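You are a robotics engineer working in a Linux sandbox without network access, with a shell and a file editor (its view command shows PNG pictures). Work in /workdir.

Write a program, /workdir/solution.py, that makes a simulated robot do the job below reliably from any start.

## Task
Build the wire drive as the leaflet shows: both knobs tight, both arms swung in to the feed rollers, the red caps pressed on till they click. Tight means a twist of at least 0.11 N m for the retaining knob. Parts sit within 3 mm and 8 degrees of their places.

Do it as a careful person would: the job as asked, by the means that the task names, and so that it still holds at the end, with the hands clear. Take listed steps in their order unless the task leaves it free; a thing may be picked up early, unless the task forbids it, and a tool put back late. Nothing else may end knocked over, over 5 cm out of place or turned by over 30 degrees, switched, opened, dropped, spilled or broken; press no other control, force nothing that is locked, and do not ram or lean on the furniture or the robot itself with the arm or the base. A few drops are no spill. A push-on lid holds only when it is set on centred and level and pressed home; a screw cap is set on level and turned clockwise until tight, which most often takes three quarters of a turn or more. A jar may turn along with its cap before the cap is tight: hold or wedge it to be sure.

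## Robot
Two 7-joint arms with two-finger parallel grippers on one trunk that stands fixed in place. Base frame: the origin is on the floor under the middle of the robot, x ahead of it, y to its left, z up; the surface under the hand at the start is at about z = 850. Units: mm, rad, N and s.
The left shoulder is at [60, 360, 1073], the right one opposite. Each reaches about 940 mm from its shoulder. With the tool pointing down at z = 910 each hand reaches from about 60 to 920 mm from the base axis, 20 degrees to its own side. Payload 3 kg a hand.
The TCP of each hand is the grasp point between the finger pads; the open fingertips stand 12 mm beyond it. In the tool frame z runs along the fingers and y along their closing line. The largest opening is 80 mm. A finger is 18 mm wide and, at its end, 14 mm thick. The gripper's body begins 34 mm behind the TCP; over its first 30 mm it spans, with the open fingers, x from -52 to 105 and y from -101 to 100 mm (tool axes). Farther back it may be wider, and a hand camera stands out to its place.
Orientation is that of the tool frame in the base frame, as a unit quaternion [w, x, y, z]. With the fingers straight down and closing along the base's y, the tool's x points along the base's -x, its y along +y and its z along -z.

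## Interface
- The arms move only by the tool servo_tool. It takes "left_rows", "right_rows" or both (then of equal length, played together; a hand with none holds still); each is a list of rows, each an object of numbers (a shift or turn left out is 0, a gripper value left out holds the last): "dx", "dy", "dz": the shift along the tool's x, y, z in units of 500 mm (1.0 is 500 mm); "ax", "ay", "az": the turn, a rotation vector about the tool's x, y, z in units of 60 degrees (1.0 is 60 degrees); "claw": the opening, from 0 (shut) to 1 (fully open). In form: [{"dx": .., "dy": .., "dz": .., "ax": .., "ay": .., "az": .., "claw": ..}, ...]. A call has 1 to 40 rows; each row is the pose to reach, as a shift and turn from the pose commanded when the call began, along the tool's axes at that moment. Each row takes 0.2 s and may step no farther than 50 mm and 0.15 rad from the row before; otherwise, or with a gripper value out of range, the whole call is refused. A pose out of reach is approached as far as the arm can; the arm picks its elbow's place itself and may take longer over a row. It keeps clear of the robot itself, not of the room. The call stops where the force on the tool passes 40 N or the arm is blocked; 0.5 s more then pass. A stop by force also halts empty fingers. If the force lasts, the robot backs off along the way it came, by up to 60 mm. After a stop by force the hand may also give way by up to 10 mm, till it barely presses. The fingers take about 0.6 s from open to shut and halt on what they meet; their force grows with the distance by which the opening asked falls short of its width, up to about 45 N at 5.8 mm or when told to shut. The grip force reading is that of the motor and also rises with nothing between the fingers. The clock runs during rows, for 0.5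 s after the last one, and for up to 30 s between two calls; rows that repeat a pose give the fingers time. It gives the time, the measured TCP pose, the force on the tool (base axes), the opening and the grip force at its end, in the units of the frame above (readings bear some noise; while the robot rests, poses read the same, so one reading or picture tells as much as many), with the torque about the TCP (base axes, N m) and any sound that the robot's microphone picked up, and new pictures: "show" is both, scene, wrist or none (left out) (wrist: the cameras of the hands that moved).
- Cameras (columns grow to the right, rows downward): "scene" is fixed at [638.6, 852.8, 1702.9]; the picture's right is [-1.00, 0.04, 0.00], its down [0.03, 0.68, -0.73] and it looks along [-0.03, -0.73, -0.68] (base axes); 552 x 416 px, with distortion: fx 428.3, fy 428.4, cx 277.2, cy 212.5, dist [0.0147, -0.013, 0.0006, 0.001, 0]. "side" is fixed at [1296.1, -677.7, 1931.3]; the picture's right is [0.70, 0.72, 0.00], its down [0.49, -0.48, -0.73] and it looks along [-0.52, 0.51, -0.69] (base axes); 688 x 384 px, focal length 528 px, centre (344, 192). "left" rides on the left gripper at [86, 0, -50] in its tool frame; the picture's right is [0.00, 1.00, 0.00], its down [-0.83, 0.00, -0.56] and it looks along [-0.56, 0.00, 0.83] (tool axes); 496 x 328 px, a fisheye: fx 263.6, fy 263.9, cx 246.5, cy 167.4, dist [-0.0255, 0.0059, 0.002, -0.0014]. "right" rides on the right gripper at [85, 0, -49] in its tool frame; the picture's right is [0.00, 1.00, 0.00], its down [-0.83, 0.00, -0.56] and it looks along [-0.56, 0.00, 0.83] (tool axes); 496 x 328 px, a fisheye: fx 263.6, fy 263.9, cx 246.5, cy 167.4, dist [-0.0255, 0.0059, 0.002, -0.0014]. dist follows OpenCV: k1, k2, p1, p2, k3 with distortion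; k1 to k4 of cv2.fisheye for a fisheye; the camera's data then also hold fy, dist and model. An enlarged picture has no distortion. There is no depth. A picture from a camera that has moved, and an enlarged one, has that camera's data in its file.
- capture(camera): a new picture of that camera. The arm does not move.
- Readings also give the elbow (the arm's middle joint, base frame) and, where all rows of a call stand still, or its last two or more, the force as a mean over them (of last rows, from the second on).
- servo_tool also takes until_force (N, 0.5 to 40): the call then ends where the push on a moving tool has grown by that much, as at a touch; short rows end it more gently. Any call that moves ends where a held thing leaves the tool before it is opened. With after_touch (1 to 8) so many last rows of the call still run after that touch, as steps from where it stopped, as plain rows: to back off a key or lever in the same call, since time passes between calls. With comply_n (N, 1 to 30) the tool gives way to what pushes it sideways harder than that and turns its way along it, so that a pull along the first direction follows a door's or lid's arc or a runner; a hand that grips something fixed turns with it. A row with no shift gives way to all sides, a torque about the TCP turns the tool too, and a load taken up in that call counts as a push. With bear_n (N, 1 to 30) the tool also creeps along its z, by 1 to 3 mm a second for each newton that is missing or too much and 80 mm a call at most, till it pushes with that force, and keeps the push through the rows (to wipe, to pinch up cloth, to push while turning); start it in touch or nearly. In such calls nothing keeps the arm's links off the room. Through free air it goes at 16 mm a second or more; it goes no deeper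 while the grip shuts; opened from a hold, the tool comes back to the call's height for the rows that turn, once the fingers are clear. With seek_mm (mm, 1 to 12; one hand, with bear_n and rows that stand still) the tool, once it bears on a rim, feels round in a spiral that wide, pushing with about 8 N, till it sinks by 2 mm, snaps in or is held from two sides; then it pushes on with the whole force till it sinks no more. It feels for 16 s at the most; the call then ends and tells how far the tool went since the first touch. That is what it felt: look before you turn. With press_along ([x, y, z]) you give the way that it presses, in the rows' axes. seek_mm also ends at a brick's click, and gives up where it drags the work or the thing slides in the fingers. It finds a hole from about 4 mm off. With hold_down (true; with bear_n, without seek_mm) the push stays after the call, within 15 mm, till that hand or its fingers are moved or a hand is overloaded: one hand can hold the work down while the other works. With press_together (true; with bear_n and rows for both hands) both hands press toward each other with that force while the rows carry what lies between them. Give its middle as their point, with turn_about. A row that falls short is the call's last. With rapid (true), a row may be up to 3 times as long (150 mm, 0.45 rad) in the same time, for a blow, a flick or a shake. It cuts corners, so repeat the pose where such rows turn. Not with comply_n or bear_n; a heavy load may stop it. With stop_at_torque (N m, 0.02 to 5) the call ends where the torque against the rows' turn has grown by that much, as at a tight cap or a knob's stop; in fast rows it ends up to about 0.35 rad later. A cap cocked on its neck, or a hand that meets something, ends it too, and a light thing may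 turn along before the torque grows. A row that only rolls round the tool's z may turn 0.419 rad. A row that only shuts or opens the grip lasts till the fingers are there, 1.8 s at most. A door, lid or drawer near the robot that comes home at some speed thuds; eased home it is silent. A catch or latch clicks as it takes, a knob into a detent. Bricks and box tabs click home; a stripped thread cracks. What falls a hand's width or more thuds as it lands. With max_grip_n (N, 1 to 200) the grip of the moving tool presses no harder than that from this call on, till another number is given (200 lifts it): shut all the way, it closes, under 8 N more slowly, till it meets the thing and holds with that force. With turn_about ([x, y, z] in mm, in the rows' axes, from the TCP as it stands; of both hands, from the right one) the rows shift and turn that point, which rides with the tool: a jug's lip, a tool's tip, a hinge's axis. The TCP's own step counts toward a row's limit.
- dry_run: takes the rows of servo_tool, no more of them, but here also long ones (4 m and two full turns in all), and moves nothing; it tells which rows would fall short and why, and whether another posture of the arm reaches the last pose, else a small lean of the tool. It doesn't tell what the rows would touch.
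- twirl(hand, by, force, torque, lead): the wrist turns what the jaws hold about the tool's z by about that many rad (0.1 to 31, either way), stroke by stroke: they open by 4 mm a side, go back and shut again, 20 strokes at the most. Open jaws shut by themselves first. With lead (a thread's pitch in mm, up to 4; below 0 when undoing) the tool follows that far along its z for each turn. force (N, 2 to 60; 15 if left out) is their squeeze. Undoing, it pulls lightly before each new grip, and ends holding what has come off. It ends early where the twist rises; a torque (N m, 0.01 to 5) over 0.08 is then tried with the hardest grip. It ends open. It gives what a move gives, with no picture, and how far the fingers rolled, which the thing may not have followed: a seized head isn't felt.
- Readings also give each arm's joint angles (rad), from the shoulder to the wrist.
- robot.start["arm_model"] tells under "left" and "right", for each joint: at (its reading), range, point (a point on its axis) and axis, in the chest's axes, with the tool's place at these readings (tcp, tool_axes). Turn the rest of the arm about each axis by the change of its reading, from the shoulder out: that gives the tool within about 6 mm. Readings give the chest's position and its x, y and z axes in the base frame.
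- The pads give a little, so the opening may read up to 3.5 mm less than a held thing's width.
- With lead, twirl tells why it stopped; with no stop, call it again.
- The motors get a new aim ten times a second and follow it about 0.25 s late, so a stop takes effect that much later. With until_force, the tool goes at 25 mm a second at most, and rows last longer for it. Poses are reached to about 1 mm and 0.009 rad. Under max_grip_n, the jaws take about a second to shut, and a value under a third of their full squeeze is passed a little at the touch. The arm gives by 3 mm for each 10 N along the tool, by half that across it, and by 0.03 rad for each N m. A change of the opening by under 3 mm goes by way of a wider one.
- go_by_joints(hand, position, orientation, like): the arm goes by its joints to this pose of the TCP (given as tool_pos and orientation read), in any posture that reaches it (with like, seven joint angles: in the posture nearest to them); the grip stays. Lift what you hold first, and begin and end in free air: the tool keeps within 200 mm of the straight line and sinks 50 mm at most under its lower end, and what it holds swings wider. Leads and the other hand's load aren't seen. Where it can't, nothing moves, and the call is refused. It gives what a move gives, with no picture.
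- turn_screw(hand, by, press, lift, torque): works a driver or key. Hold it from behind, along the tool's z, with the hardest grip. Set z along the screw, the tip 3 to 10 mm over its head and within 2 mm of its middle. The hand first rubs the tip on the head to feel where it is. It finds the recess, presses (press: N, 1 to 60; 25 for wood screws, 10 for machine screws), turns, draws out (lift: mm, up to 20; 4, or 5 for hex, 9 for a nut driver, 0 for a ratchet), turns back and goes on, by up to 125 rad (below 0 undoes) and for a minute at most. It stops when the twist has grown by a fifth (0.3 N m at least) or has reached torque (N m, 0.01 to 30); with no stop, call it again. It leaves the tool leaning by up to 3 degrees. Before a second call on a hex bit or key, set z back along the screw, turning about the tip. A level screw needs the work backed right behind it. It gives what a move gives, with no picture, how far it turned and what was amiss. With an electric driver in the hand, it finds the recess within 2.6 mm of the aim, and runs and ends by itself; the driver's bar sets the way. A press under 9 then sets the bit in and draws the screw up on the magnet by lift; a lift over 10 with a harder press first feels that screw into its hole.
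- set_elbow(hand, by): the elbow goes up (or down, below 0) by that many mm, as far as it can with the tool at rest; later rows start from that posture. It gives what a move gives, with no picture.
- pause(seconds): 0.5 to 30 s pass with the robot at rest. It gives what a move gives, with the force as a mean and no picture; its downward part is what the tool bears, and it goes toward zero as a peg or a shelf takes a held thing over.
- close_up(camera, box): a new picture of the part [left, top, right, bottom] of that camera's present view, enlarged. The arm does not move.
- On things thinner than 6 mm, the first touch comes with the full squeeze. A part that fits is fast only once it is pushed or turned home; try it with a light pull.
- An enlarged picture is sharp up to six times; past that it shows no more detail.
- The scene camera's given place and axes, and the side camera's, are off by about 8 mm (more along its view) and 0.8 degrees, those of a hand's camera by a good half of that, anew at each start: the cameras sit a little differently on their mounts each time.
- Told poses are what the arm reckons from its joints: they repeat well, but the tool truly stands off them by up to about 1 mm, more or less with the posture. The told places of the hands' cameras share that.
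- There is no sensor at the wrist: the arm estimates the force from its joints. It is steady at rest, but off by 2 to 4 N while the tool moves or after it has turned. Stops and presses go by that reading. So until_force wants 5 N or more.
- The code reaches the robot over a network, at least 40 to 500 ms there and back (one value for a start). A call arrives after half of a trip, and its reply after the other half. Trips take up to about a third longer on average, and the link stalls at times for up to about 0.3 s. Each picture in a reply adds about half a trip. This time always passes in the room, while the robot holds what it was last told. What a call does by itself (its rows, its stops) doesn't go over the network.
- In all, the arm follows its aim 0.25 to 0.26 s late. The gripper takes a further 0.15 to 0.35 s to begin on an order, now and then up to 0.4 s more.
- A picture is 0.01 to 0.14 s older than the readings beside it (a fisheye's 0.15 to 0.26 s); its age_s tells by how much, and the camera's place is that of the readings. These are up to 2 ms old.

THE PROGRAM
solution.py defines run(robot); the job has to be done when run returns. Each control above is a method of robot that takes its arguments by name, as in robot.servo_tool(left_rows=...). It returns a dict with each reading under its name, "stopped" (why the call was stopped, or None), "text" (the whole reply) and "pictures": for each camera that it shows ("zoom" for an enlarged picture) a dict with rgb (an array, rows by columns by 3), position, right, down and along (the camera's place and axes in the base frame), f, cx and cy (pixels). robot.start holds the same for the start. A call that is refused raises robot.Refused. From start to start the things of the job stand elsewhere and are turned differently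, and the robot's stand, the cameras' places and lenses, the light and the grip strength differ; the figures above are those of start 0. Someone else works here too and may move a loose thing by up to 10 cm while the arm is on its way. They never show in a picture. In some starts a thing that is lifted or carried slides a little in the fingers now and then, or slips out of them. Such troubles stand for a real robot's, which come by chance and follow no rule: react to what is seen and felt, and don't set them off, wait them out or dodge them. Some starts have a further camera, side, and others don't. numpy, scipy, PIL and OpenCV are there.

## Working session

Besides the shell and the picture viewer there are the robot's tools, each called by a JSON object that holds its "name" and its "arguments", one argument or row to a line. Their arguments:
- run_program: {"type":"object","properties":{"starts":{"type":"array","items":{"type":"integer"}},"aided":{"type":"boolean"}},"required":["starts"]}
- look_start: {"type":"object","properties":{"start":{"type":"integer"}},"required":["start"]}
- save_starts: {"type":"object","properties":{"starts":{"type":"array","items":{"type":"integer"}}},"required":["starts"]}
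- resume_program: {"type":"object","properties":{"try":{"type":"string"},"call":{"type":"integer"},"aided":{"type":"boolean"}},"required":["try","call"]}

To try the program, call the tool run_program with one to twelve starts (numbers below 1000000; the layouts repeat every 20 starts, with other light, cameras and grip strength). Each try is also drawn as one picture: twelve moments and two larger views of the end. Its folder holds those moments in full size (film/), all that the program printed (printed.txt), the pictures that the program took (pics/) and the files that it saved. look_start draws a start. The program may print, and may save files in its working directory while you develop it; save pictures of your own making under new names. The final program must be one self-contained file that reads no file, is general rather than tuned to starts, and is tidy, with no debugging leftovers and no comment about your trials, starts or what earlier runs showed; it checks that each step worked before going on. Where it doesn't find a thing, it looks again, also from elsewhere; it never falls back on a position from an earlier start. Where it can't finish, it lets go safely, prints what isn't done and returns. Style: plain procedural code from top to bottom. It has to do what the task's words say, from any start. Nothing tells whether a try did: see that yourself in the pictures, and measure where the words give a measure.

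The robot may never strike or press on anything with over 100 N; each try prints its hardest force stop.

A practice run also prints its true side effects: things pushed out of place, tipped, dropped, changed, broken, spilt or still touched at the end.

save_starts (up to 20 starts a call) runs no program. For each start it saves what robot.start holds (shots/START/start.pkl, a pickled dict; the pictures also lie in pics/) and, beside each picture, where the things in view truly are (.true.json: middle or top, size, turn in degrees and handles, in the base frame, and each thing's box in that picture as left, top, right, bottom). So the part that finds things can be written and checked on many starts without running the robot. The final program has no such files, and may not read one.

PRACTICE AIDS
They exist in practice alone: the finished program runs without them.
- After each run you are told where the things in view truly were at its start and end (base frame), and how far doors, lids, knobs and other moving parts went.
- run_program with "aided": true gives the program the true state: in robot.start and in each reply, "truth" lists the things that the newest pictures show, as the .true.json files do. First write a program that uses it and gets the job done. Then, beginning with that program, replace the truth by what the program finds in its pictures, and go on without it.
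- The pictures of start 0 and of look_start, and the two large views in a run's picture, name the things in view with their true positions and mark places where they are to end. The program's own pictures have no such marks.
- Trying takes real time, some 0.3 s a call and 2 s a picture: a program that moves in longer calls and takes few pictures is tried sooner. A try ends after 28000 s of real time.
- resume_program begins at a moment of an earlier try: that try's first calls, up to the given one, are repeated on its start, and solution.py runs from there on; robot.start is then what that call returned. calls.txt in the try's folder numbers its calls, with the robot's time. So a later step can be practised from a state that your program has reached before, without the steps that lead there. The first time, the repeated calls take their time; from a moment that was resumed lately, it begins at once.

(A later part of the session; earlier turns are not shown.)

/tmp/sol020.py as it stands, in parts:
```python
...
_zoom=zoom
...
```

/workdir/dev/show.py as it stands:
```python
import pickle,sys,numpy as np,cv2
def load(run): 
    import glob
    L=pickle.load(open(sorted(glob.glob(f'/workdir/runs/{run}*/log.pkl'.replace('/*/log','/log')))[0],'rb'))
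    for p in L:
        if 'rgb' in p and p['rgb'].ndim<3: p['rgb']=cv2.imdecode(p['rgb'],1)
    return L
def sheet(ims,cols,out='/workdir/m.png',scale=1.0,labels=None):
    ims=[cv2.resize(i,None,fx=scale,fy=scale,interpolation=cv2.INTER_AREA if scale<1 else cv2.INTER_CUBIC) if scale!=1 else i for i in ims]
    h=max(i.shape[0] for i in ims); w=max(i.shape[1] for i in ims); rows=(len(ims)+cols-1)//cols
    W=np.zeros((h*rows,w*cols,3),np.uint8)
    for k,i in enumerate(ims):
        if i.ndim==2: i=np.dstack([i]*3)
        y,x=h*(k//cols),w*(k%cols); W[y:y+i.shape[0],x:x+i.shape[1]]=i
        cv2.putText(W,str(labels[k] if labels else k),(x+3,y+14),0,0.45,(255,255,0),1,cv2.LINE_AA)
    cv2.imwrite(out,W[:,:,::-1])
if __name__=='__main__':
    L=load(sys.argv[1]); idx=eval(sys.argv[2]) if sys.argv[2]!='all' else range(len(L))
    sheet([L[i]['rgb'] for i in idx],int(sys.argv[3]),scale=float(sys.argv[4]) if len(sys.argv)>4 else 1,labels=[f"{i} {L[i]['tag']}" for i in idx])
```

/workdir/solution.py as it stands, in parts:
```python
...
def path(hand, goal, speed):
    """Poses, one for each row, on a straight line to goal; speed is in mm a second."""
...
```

{"name": "run_program", "arguments": {
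  "starts": [236,237,238,239,240,241,242,243,244]
}}

```text
start 236: the program ran to its end; ended at 1479 s after 680 calls; force stops 0; side effects: none; picture: runs/036_start236/film.png
truly, at the start (base frame, mm): middle wire guide middle [443.0, -11.0, 865.0], turned 5.0 degrees; inlet wire guide middle [584.0, 442.0, 863.0], turned -1.0 degrees; drive pinion middle [635.0, 345.0, 876.0], turned -76.0 degrees; gear wheel middle [541.0, 350.0, 871.0], turned 73.0 degrees; feed roller middle [454.0, -222.0, 872.0], turned 55.0 degrees; pressure arm middle [644.0, 255.0, 878.0], turned -108.0 degrees; gear wheel middle [552.0, 220.0, 871.0], turned -95.0 degrees; feed roller middle [516.0, -157.0, 864.0], turned -168.0 degrees; pressure arm middle [561.0, -256.0, 878.0], turned -110.0 degrees; retaining knob middle [454.0, -83.0, 859.0], turned -176.0 degrees; pivot cap middle [400.0, 260.0, 858.0], turned 109.0 degrees; retaining knob middle [505.0, -360.0, 875.0], turned -24.0 degrees; pivot cap middle [564.0, -413.0, 858.0], turned 100.0 degrees; roller board middle [569.0, -281.0, 858.0], turned -95.0 degrees; gear board middle [572.0, 316.0, 858.0], turned -89.0 degrees; hollow metal block middle [842.0, -109.0, 906.0], turned -90.0 degrees
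truly, at the end (base frame, mm): middle wire guide middle [562.0, 17.0, 915.0], turned -90.0 degrees; inlet wire guide middle [562.0, 96.0, 915.0], turned -90.0 degrees; drive pinion middle [526.0, 17.0, 910.0], turned -59.0 degrees; gear wheel middle [543.0, -19.0, 905.0], turned 41.0 degrees; feed roller middle [543.0, -19.0, 916.0], turned 15.0 degrees; pressure arm middle [590.0, 73.0, 912.0], turned -117.0 degrees; gear wheel middle [543.0, 53.0, 905.0], turned -118.0 degrees; feed roller middle [543.0, 53.0, 916.0], turned 148.0 degrees; pressure arm middle [590.0, -39.0, 912.0], turned 118.0 degrees; retaining knob middle [543.0, 53.0, 931.0], turned 119.0 degrees; pivot cap middle [604.0, 99.0, 931.0], turned 93.0 degrees; retaining knob middle [543.0, -19.0, 931.0], turned 5.0 degrees; pivot cap middle [604.0, -65.0, 931.0], turned 140.0 degrees; emergency stop knob middle [340.0, 633.0, 932.0], slid to 0.0 (shut 0.0, open 7.0); steel test strip middle [530.0, -540.0, 853.0], turned -87.0 degrees; steel test strip middle [525.0, -700.0, 853.0], turned -95.0 degrees
truly, parts that move: emergency stop knob slides from 0 (shut) to 7 (open) mm: 0 at the start, 0 to 0 on the way, 0 at the end; axis carriage slides from 0 (shut) to 1300 (open) mm: 0 at the start, 0 to 0 on the way, 0 at the end
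The wire drive is built.

start 237: the program ran to its end; ended at 1342 s after 618 calls; force stops 0; side effects: none; picture: runs/036_start237/film.png
truly, at the start (base frame, mm): middle wire guide middle [556.0, -197.0, 881.0], turned -5.0 degrees; inlet wire guide middle [527.0, 302.0, 881.0], turned -4.0 degrees; drive pinion middle [448.0, 238.0, 876.0], turned -121.0 degrees; gear wheel middle [586.0, 405.0, 871.0], turned -32.0 degrees; feed roller middle [589.0, -345.0, 872.0], turned 38.0 degrees; pressure arm middle [656.0, 333.0, 878.0], turned 4.0 degrees; gear wheel middle [458.0, 167.0, 855.0], turned 94.0 degrees; feed roller middle [654.0, -173.0, 856.0], turned 1.0 degrees; pressure arm middle [486.0, -382.0, 878.0], turned -155.0 degrees; retaining knob middle [670.0, -276.0, 875.0], turned -135.0 degrees; pivot cap middle [617.0, 193.0, 858.0], turned 160.0 degrees; retaining knob middle [457.0, -24.0, 859.0], turned 75.0 degrees; pivot cap middle [614.0, -255.0, 874.0], turned -101.0 degrees; roller board middle [575.0, -295.0, 858.0], turned -90.0 degrees; gear board middle [575.0, 315.0, 858.0], turned -90.0 degrees; steel test strip middle [530.0, -540.0, 853.0], turned -87.0 degrees
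truly, at the end (base frame, mm): middle wire guide middle [561.0, 17.0, 915.0], turned -89.0 degrees; inlet wire guide middle [561.0, 96.0, 915.0], turned -90.0 degrees; drive pinion middle [525.0, 17.0, 910.0], turned -94.0 degrees; gear wheel middle [543.0, -19.0, 905.0], turned -69.0 degrees; feed roller middle [542.0, -19.0, 916.0], turned 11.0 degrees; pressure arm middle [589.0, 73.0, 912.0], turned -118.0 degrees; gear wheel middle [542.0, 53.0, 905.0], turned 88.0 degrees; feed roller middle [542.0, 53.0, 916.0], turned 16.0 degrees; pressure arm middle [590.0, -39.0, 912.0], turned 118.0 degrees; retaining knob middle [543.0, -19.0, 931.0], turned -77.0 degrees; pivot cap middle [603.0, 99.0, 931.0], turned -168.0 degrees; retaining knob middle [542.0, 53.0, 931.0], turned 16.0 degrees; pivot cap middle [604.0, -65.0, 931.0], turned -75.0 degrees; emergency stop knob middle [340.0, 633.0, 932.0], slid to 0.0 (shut 0.0, open 7.0); steel test strip middle [530.0, -540.0, 853.0], turned -87.0 degrees; steel test strip middle [525.0, -700.0, 853.0], turned -95.0 degrees
truly, parts that move: emergency stop knob slides from 0 (shut) to 7 (open) mm: 0 at the start, 0 to 0 on the way, 0 at the end; axis carriage slides from 0 (shut) to 1300 (open) mm: 0 at the start, 0 to 0 on the way, 0 at the end
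second gear: the gear is no longer where it was
The wire drive is built.

start 238: the program ran to its end; ended at 1417 s after 708 calls; force stops 0; side effects: none; picture: runs/036_start238/film.png
truly, at the start (base frame, mm): middle wire guide middle [762.0, -208.0, 865.0], turned -118.0 degrees; inlet wire guide middle [500.0, 250.0, 869.0], turned -143.0 degrees; drive pinion middle [666.0, 266.0, 876.0], turned 165.0 degrees; gear wheel middle [719.0, 146.0, 863.0], turned 99.0 degrees; feed roller middle [622.0, -401.0, 872.0], turned -7.0 degrees; pressure arm middle [744.0, 307.0, 878.0], turned -90.0 degrees; gear wheel middle [639.0, 370.0, 868.0], turned -174.0 degrees; feed roller middle [712.0, -269.0, 872.0], turned 75.0 degrees; pressure arm middle [557.0, -250.0, 878.0], turned -106.0 degrees; retaining knob middle [678.0, -207.0, 859.0], turned -74.0 degrees; pivot cap middle [551.0, 132.0, 858.0], turned 13.0 degrees; retaining knob middle [628.0, -464.0, 859.0], turned 52.0 degrees; pivot cap middle [739.0, -466.0, 858.0], turned -164.0 degrees; roller board middle [663.0, -344.0, 858.0], turned -90.0 degrees; wire drive housing middle [675.0, -40.0, 890.0], turned -90.0 degrees; gear board middle [675.0, 265.0, 858.0], turned -90.0 degrees
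truly, at the end (base frame, mm): middle wire guide middle [662.0, -33.0, 915.0], turned -91.0 degrees; inlet wire guide middle [662.0, 46.0, 915.0], turned -90.0 degrees; drive pinion middle [626.0, -33.0, 910.0], turned -173.0 degrees; gear wheel middle [643.0, 3.0, 905.0], turned 93.0 degrees; feed roller middle [642.0, -69.0, 916.0], turned -31.0 degrees; pressure arm middle [690.0, 23.0, 912.0], turned -117.0 degrees; gear wheel middle [642.0, -69.0, 905.0], turned 87.0 degrees; feed roller middle [643.0, 3.0, 916.0], turned 42.0 degrees; pressure arm middle [690.0, -89.0, 912.0], turned 117.0 degrees; retaining knob middle [643.0, 3.0, 931.0], turned -34.0 degrees; pivot cap middle [704.0, 49.0, 931.0], turned 35.0 degrees; retaining knob middle [642.0, -69.0, 931.0], turned 117.0 degrees; pivot cap middle [703.0, -115.0, 931.0], turned -101.0 degrees; emergency stop knob middle [440.0, 583.0, 932.0], slid to 0.0 (shut 0.0, open 7.0); axis far button middle [385.0, 662.0, 910.0], slid to -0.0 (shut 0.0, open 4.0); axis home button middle [385.0, 712.0, 910.0], slid to -0.0 (shut 0.0, open 4.0)
truly, parts that move: emergency stop knob slides from 0 (shut) to 7 (open) mm: 0 at the start, 0 to 0 on the way, 0 at the end; axis far button slides from 0 (shut) to 4 (open) mm: -0 at the start, -0 to -0 on the way, -0 at the end; axis home button slides from 0 (shut) to 4 (open) mm: -0 at the start, -0 to -0 on the way, -0 at the end; axis carriage slides from 0 (shut) to 1300 (open) mm: 0 at the start, 0 to 0 on the way, 0 at the end
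second gear: stopped in row 6 (left hand): the held thing left the tool; the commanded pose is now the measured one
second gear: the gear is no longer where it was
second gear: stopped in row 7 (left hand): the held thing left the tool; the commanded pose is now the measured one
The wire drive is built.

start 239: the program ran to its end; ended at 1565 s after 638 calls; force stops 0; side effects: none; picture: runs/036_start239/film.png
truly, at the start (base frame, mm): middle wire guide middle [587.0, -311.0, 881.0], turned 83.0 degrees; inlet wire guide middle [472.0, 460.0, 881.0], turned 101.0 degrees; drive pinion middle [536.0, 268.0, 876.0], turned -123.0 degrees; gear wheel middle [618.0, 470.0, 868.0], turned 134.0 degrees; feed roller middle [591.0, -183.0, 872.0], turned -135.0 degrees; pressure arm middle [663.0, 250.0, 871.0], turned -158.0 degrees; gear wheel middle [549.0, 374.0, 871.0], turned 39.0 degrees; feed roller middle [503.0, -233.0, 872.0], turned -43.0 degrees; pressure arm middle [668.0, -243.0, 878.0], turned -118.0 degrees; retaining knob middle [618.0, -115.0, 859.0], turned 177.0 degrees; pivot cap middle [434.0, 256.0, 858.0], turned -30.0 degrees; retaining knob middle [449.0, -302.0, 875.0], turned 149.0 degrees; pivot cap middle [539.0, -364.0, 858.0], turned -161.0 degrees; gear board middle [575.0, 365.0, 858.0], turned -90.0 degrees; roller board middle [575.0, -245.0, 858.0], turned -90.0 degrees; gas nozzle middle [763.0, -478.0, 877.0], turned -30.0 degrees
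truly, at the end (base frame, mm): middle wire guide middle [562.0, 67.0, 915.0], turned 90.0 degrees; inlet wire guide middle [562.0, 146.0, 915.0], turned -90.0 degrees; drive pinion middle [526.0, 67.0, 910.0], turned -105.0 degrees; gear wheel middle [543.0, 31.0, 905.0], turned 140.0 degrees; feed roller middle [542.0, 103.0, 916.0], turned -39.0 degrees; pressure arm middle [589.0, 123.0, 912.0], turned -118.0 degrees; gear wheel middle [543.0, 102.0, 905.0], turned -1.0 degrees; feed roller middle [543.0, 31.0, 916.0], turned -76.0 degrees; pressure arm middle [590.0, 11.0, 912.0], turned 118.0 degrees; retaining knob middle [543.0, 103.0, 931.0], turned 87.0 degrees; pivot cap middle [604.0, 149.0, 931.0], turned 31.0 degrees; retaining knob middle [543.0, 31.0, 931.0], turned -161.0 degrees; pivot cap middle [604.0, -15.0, 931.0], turned -150.0 degrees; emergency stop knob middle [340.0, 683.0, 932.0], slid to 0.0 (shut 0.0, open 7.0); axis far button middle [285.0, 762.0, 910.0], slid to -0.0 (shut 0.0, open 4.0); axis home button middle [285.0, 812.0, 910.0], slid to -0.0 (shut 0.0, open 4.0)
truly, parts that move: emergency stop knob slides from 0 (shut) to 7 (open) mm: 0 at the start, 0 to 0 on the way, 0 at the end; axis far button slides from 0 (shut) to 4 (open) mm: -0 at the start, -0 to -0 on the way, -0 at the end; axis home button slides from 0 (shut) to 4 (open) mm: -0 at the start, -0 to -0 on the way, -0 at the end; axis carriage slides from 0 (shut) to 1300 (open) mm: 0 at the start, 0 to 0 on the way, 0 at the end
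second gear: stopped in row 7 (left hand): the held thing left the tool; the commanded pose is now the measured one
second cap: the cap is no longer where it was
The wire drive is built.

start 240: the program ran to its end; ended at 1271 s after 577 calls; force stops 0; side effects: none; picture: runs/036_start240/film.png
truly, at the start (base frame, mm): middle wire guide middle [648.0, -311.0, 881.0], turned 83.0 degrees; inlet wire guide middle [422.0, 250.0, 865.0], turned 157.0 degrees; drive pinion middle [433.0, 137.0, 860.0], turned 95.0 degrees; gear wheel middle [477.0, 354.0, 871.0], turned 130.0 degrees; feed roller middle [435.0, 61.0, 856.0], turned 95.0 degrees; pressure arm middle [667.0, 326.0, 878.0], turned -78.0 degrees; gear wheel middle [576.0, 380.0, 871.0], turned 1.0 degrees; feed roller middle [526.0, -231.0, 872.0], turned 90.0 degrees; pressure arm middle [431.0, -98.0, 862.0], turned 49.0 degrees; retaining knob middle [607.0, -180.0, 859.0], turned 76.0 degrees; pivot cap middle [509.0, 222.0, 874.0], turned 52.0 degrees; retaining knob middle [625.0, -259.0, 875.0], turned -58.0 degrees; pivot cap middle [615.0, -140.0, 858.0], turned 93.0 degrees; gear board middle [575.0, 315.0, 858.0], turned -90.0 degrees; roller board middle [575.0, -295.0, 858.0], turned -90.0 degrees; wire drive housing middle [575.0, 10.0, 890.0], turned -90.0 degrees
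truly, at the end (base frame, mm): middle wire guide middle [562.0, 17.0, 915.0], turned 90.0 degrees; inlet wire guide middle [562.0, 96.0, 915.0], turned -90.0 degrees; drive pinion middle [526.0, 17.0, 910.0], turned 132.0 degrees; gear wheel middle [543.0, 53.0, 905.0], turned 98.0 degrees; feed roller middle [543.0, 53.0, 916.0], turned 40.0 degrees; pressure arm middle [592.0, 72.0, 912.0], turned -116.0 degrees; gear wheel middle [543.0, -19.0, 905.0], turned -44.0 degrees; feed roller middle [543.0, -19.0, 916.0], turned 46.0 degrees; pressure arm middle [590.0, -39.0, 912.0], turned 117.0 degrees; retaining knob middle [543.0, 53.0, 931.0], turned -8.0 degrees; pivot cap middle [604.0, 99.0, 931.0], turned 66.0 degrees; retaining knob middle [543.0, -19.0, 931.0], turned -5.0 degrees; pivot cap middle [604.0, -65.0, 931.0], turned -29.0 degrees; emergency stop knob middle [340.0, 633.0, 932.0], slid to 0.0 (shut 0.0, open 7.0); axis far button middle [285.0, 712.0, 910.0], slid to -0.0 (shut 0.0, open 4.0); axis home button middle [285.0, 762.0, 910.0], slid to -0.0 (shut 0.0, open 4.0)
truly, parts that move: emergency stop knob slides from 0 (shut) to 7 (open) mm: 0 at the start, 0 to 0 on the way, 0 at the end; axis far button slides from 0 (shut) to 4 (open) mm: -0 at the start, -0 to -0 on the way, -0 at the end; axis home button slides from 0 (shut) to 4 (open) mm: -0 at the start, -0 to -0 on the way, -0 at the end; axis carriage slides from 0 (shut) to 1300 (open) mm: 0 at the start, 0 to 0 on the way, 0 at the end
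The wire drive is built.

start 241: the program ran to its end; ended at 1373 s after 675 calls; force stops 0; side effects: none; picture: runs/036_start241/film.png
truly, at the start (base frame, mm): middle wire guide middle [581.0, -258.0, 865.0], turned 102.0 degrees; inlet wire guide middle [534.0, 307.0, 881.0], turned 103.0 degrees; drive pinion middle [472.0, 319.0, 869.0], turned -1.0 degrees; gear wheel middle [433.0, 19.0, 855.0], turned -29.0 degrees; feed roller middle [451.0, -159.0, 856.0], turned 49.0 degrees; pressure arm middle [638.0, 303.0, 878.0], turned 125.0 degrees; gear wheel middle [451.0, 228.0, 868.0], turned 19.0 degrees; feed roller middle [599.0, -496.0, 872.0], turned 149.0 degrees; pressure arm middle [665.0, -411.0, 878.0], turned -44.0 degrees; retaining knob middle [546.0, -430.0, 875.0], turned -90.0 degrees; pivot cap middle [611.0, 73.0, 858.0], turned -45.0 degrees; retaining knob middle [574.0, -366.0, 875.0], turned 145.0 degrees; pivot cap middle [444.0, -423.0, 860.0], turned -89.0 degrees; wire drive housing middle [575.0, -90.0, 890.0], turned -90.0 degrees; roller board middle [586.0, -400.0, 858.0], turned -91.0 degrees; gear board middle [589.0, 236.0, 858.0], turned -74.0 degrees
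truly, at the end (base frame, mm): middle wire guide middle [562.0, -83.0, 915.0], turned -89.0 degrees; inlet wire guide middle [561.0, -4.0, 915.0], turned -89.0 degrees; drive pinion middle [525.0, -83.0, 910.0], turned -93.0 degrees; gear wheel middle [542.0, -48.0, 905.0], turned 38.0 degrees; feed roller middle [542.0, -47.0, 916.0], turned -25.0 degrees; pressure arm middle [589.0, -28.0, 912.0], turned -118.0 degrees; gear wheel middle [542.0, -119.0, 905.0], turned 100.0 degrees; feed roller middle [542.0, -119.0, 916.0], turned 143.0 degrees; pressure arm middle [590.0, -139.0, 912.0], turned 118.0 degrees; retaining knob middle [542.0, -119.0, 931.0], turned -51.0 degrees; pivot cap middle [603.0, -1.0, 931.0], turned -3.0 degrees; retaining knob middle [542.0, -47.0, 931.0], turned -174.0 degrees; pivot cap middle [603.0, -165.0, 931.0], turned -52.0 degrees; emergency stop knob middle [340.0, 534.0, 932.0], slid to 0.0 (shut 0.0, open 7.0); axis far button middle [285.0, 612.0, 910.0], slid to -0.0 (shut 0.0, open 4.0); axis home button middle [285.0, 662.0, 910.0], slid to -0.0 (shut 0.0, open 4.0)
truly, parts that move: emergency stop knob slides from 0 (shut) to 7 (open) mm: 0 at the start, 0 to 0 on the way, 0 at the end; axis far button slides from 0 (shut) to 4 (open) mm: -0 at the start, -0 to -0 on the way, -0 at the end; axis home button slides from 0 (shut) to 4 (open) mm: -0 at the start, -0 to -0 on the way, -0 at the end; axis carriage slides from 0 (shut) to 1300 (open) mm: 0 at the start, 0 to 0 on the way, 0 at the end
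The wire drive is built.

start 242: the program ran to its end; ended at 1474 s after 643 calls; force stops 0; side effects: none; picture: runs/036_start242/film.png
truly, at the start (base frame, mm): middle wire guide middle [589.0, -465.0, 865.0], turned 161.0 degrees; inlet wire guide middle [704.0, 265.0, 881.0], turned 23.0 degrees; drive pinion middle [495.0, 256.0, 870.0], turned 102.0 degrees; gear wheel middle [587.0, 134.0, 855.0], turned 118.0 degrees; feed roller middle [646.0, -426.0, 872.0], turned -85.0 degrees; pressure arm middle [520.0, 162.0, 877.0], turned -116.0 degrees; gear wheel middle [482.0, -14.0, 855.0], turned 172.0 degrees; feed roller middle [589.0, -243.0, 872.0], turned -98.0 degrees; pressure arm middle [621.0, -333.0, 878.0], turned 83.0 degrees; retaining knob middle [508.0, -124.0, 859.0], turned -164.0 degrees; pivot cap middle [716.0, 188.0, 874.0], turned -104.0 degrees; retaining knob middle [529.0, -245.0, 875.0], turned -34.0 degrees; pivot cap middle [563.0, -194.0, 858.0], turned -180.0 degrees; wire drive housing middle [625.0, -40.0, 890.0], turned -90.0 degrees; gear board middle [633.0, 277.0, 858.0], turned -85.0 degrees; roller board middle [580.0, -332.0, 858.0], turned -91.0 degrees
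truly, at the end (base frame, mm): middle wire guide middle [612.0, -33.0, 915.0], turned 90.0 degrees; inlet wire guide middle [612.0, 46.0, 915.0], turned -90.0 degrees; drive pinion middle [576.0, -33.0, 910.0], turned -73.0 degrees; gear wheel middle [593.0, 3.0, 905.0], turned -45.0 degrees; feed roller middle [593.0, -69.0, 916.0], turned -105.0 degrees; pressure arm middle [641.0, 23.0, 912.0], turned -117.0 degrees; gear wheel middle [593.0, -69.0, 905.0], turned 106.0 degrees; feed roller middle [593.0, 3.0, 916.0], turned -118.0 degrees; pressure arm middle [640.0, -89.0, 912.0], turned 117.0 degrees; retaining knob middle [593.0, 3.0, 931.0], turned -146.0 degrees; pivot cap middle [654.0, 49.0, 931.0], turned -97.0 degrees; retaining knob middle [593.0, -69.0, 931.0], turned -26.0 degrees; pivot cap middle [653.0, -115.0, 931.0], turned 75.0 degrees; emergency stop knob middle [390.0, 583.0, 932.0], slid to 0.0 (shut 0.0, open 7.0); axis home button middle [335.0, 712.0, 910.0], slid to -0.0 (shut 0.0, open 4.0); steel test strip middle [580.0, -590.0, 853.0], turned -87.0 degrees
truly, parts that move: axis carriage slides from 0 (shut) to 1300 (open) mm: 0 at the start, 0 to 0 on the way, 0 at the end; emergency stop knob slides from 0 (shut) to 7 (open) mm: 0 at the start, 0 to 0 on the way, 0 at the end; axis home button slides from 0 (shut) to 4 (open) mm: -0 at the start, -0 to -0 on the way, -0 at the end
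middle guide: stopped in row 1 (right hand): the held thing left the tool; the commanded pose is now the measured one
The wire drive is built.

start 243: the program ran to its end; ended at 1650 s after 698 calls; force stops 0; side effects: none; picture: runs/036_start243/film.png
truly, at the start (base frame, mm): middle wire guide middle [491.0, -142.0, 865.0], turned -76.0 degrees; inlet wire guide middle [508.0, 161.0, 865.0], turned 56.0 degrees; drive pinion middle [700.0, 351.0, 876.0], turned -76.0 degrees; gear wheel middle [607.0, 192.0, 855.0], turned -149.0 degrees; feed roller middle [550.0, -306.0, 872.0], turned -41.0 degrees; pressure arm middle [609.0, 449.0, 871.0], turned -74.0 degrees; gear wheel middle [712.0, 242.0, 871.0], turned 166.0 degrees; feed roller middle [606.0, -375.0, 872.0], turned -173.0 degrees; pressure arm middle [708.0, -262.0, 878.0], turned -93.0 degrees; retaining knob middle [711.0, -153.0, 859.0], turned -142.0 degrees; pivot cap middle [467.0, 189.0, 858.0], turned -131.0 degrees; retaining knob middle [545.0, -432.0, 859.0], turned -3.0 degrees; pivot cap middle [569.0, -257.0, 874.0], turned 83.0 degrees; roller board middle [621.0, -298.0, 858.0], turned -93.0 degrees; gear board middle [628.0, 323.0, 858.0], turned -89.0 degrees; steel test strip middle [580.0, -540.0, 853.0], turned -87.0 degrees
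truly, at the end (base frame, mm): middle wire guide middle [612.0, 17.0, 915.0], turned 90.0 degrees; inlet wire guide middle [612.0, 96.0, 915.0], turned -90.0 degrees; drive pinion middle [575.0, 17.0, 910.0], turned -66.0 degrees; gear wheel middle [592.0, 53.0, 905.0], turned -144.0 degrees; feed roller middle [593.0, 53.0, 916.0], turned -62.0 degrees; pressure arm middle [641.0, 73.0, 912.0], turned -117.0 degrees; gear wheel middle [593.0, -19.0, 905.0], turned 134.0 degrees; feed roller middle [593.0, -19.0, 916.0], turned 165.0 degrees; pressure arm middle [640.0, -39.0, 912.0], turned 118.0 degrees; retaining knob middle [593.0, 53.0, 931.0], turned -143.0 degrees; pivot cap middle [654.0, 99.0, 931.0], turned 135.0 degrees; retaining knob middle [593.0, -19.0, 931.0], turned 45.0 degrees; pivot cap middle [654.0, -65.0, 931.0], turned 100.0 degrees; emergency stop knob middle [390.0, 634.0, 932.0], slid to 0.0 (shut 0.0, open 7.0); axis far button middle [335.0, 712.0, 910.0], slid to -0.0 (shut 0.0, open 4.0); steel test strip middle [580.0, -540.0, 853.0], turned -87.0 degrees
truly, parts that move: emergency stop knob slides from 0 (shut) to 7 (open) mm: 0 at the start, 0 to 0 on the way, 0 at the end; axis far button slides from 0 (shut) to 4 (open) mm: -0 at the start, -0 to -0 on the way, -0 at the end; axis carriage slides from 0 (shut) to 1300 (open) mm: 0 at the start, 0 to 0 on the way, 0 at the end
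The wire drive is built.

start 244: the program ran to its end; ended at 1274 s after 624 calls; force stops 0; side effects: none; picture: runs/036_start244/film.png
truly, at the start (base frame, mm): middle wire guide middle [479.0, -108.0, 865.0], turned -156.0 degrees; inlet wire guide middle [562.0, 461.0, 881.0], turned 148.0 degrees; drive pinion middle [521.0, 265.0, 876.0], turned -162.0 degrees; gear wheel middle [614.0, 297.0, 871.0], turned 169.0 degrees; feed roller middle [594.0, -367.0, 856.0], turned -130.0 degrees; pressure arm middle [645.0, 412.0, 878.0], turned -67.0 degrees; gear wheel middle [489.0, 482.0, 863.0], turned -173.0 degrees; feed roller middle [572.0, -236.0, 872.0], turned 98.0 degrees; pressure arm middle [444.0, -276.0, 875.0], turned -178.0 degrees; retaining knob middle [438.0, -192.0, 862.0], turned 29.0 degrees; pivot cap middle [460.0, 196.0, 858.0], turned 40.0 degrees; retaining knob middle [658.0, -110.0, 859.0], turned -106.0 degrees; pivot cap middle [658.0, -279.0, 874.0], turned 166.0 degrees; roller board middle [583.0, -245.0, 858.0], turned -89.0 degrees; gear board middle [608.0, 368.0, 858.0], turned -87.0 degrees; wire drive housing middle [575.0, 60.0, 890.0], turned -90.0 degrees
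truly, at the end (base frame, mm): middle wire guide middle [562.0, 67.0, 915.0], turned 90.0 degrees; inlet wire guide middle [562.0, 146.0, 915.0], turned -91.0 degrees; drive pinion middle [526.0, 67.0, 910.0], turned -137.0 degrees; gear wheel middle [543.0, 103.0, 905.0], turned 137.0 degrees; feed roller middle [542.0, 31.0, 916.0], turned -112.0 degrees; pressure arm middle [590.0, 123.0, 912.0], turned -118.0 degrees; gear wheel middle [543.0, 31.0, 905.0], turned 30.0 degrees; feed roller middle [543.0, 103.0, 916.0], turned -162.0 degrees; pressure arm middle [590.0, 11.0, 912.0], turned 118.0 degrees; retaining knob middle [543.0, 31.0, 931.0], turned 13.0 degrees; pivot cap middle [604.0, 149.0, 931.0], turned 17.0 degrees; retaining knob middle [543.0, 103.0, 931.0], turned -25.0 degrees; pivot cap middle [604.0, -15.0, 931.0], turned -166.0 degrees; emergency stop knob middle [340.0, 683.0, 932.0], slid to 0.0 (shut 0.0, open 7.0); axis far button middle [285.0, 762.0, 910.0], slid to -0.0 (shut 0.0, open 4.0); axis home button middle [285.0, 812.0, 910.0], slid to -0.0 (shut 0.0, open 4.0)
truly, parts that move: axis carriage slides from 0 (shut) to 1300 (open) mm: 0 at the start, 0 to 0 on the way, 0 at the end; emergency stop knob slides from 0 (shut) to 7 (open) mm: 0 at the start, 0 to 0 on the way, 0 at the end; axis far button slides from 0 (shut) to 4 (open) mm: -0 at the start, -0 to -0 on the way, -0 at the end; axis home button slides from 0 (shut) to 4 (open) mm: -0 at the start, -0 to -0 on the way, -0 at the end
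The wire drive is built.
```

```bash
cd /workdir; cmp solution.py bak/solution_clean_1850.py && cmp solution.py runs/036_start240/solution.py && echo same; grep -h "left the tool\|not in the fingers" runs/035_*/printed.txt runs/036_*/printed.txt | wc -l; grep -l "left the tool\|not in the fingers" runs/035_*/printed.txt runs/036_*/printed.txt; grep -c "no longer" runs/035_*/printed.txt runs/036_*/printed.txt | grep -v ":0"; python3 - <<'E'
import sys,glob; sys.path.insert(0,'dev')
import cv2
from show import sheet
fs=sorted(glob.glob('runs/036_start240/pics/*_zoom.png'),key=lambda f:int(f.split('/')[-1].split('_')[0]))[-4:]
sheet([cv2.resize(cv2.imread(f)[...,::-1],(380,380)) for f in fs],4,labels=[f.split('/')[-1] for f in fs])
E
```

```text
same
7
runs/035_start230/printed.txt
runs/035_start235/printed.txt
runs/036_start238/printed.txt
runs/036_start239/printed.txt
runs/036_start242/printed.txt
runs/035_start228/printed.txt:1
runs/035_start229/printed.txt:1
runs/036_start237/printed.txt:1
runs/036_start238/printed.txt:1
runs/036_start239/printed.txt:1
```

View /workdir/m.png

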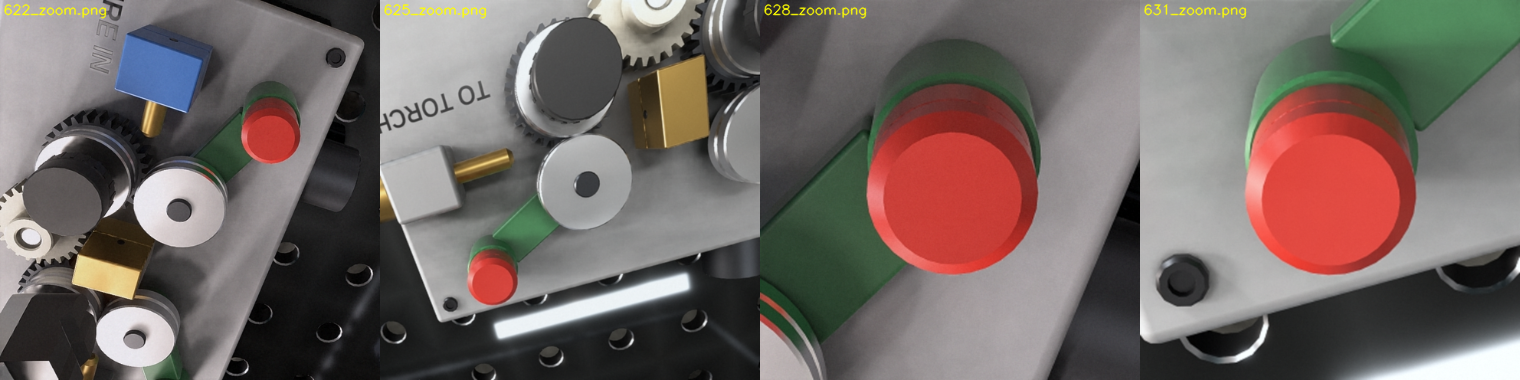

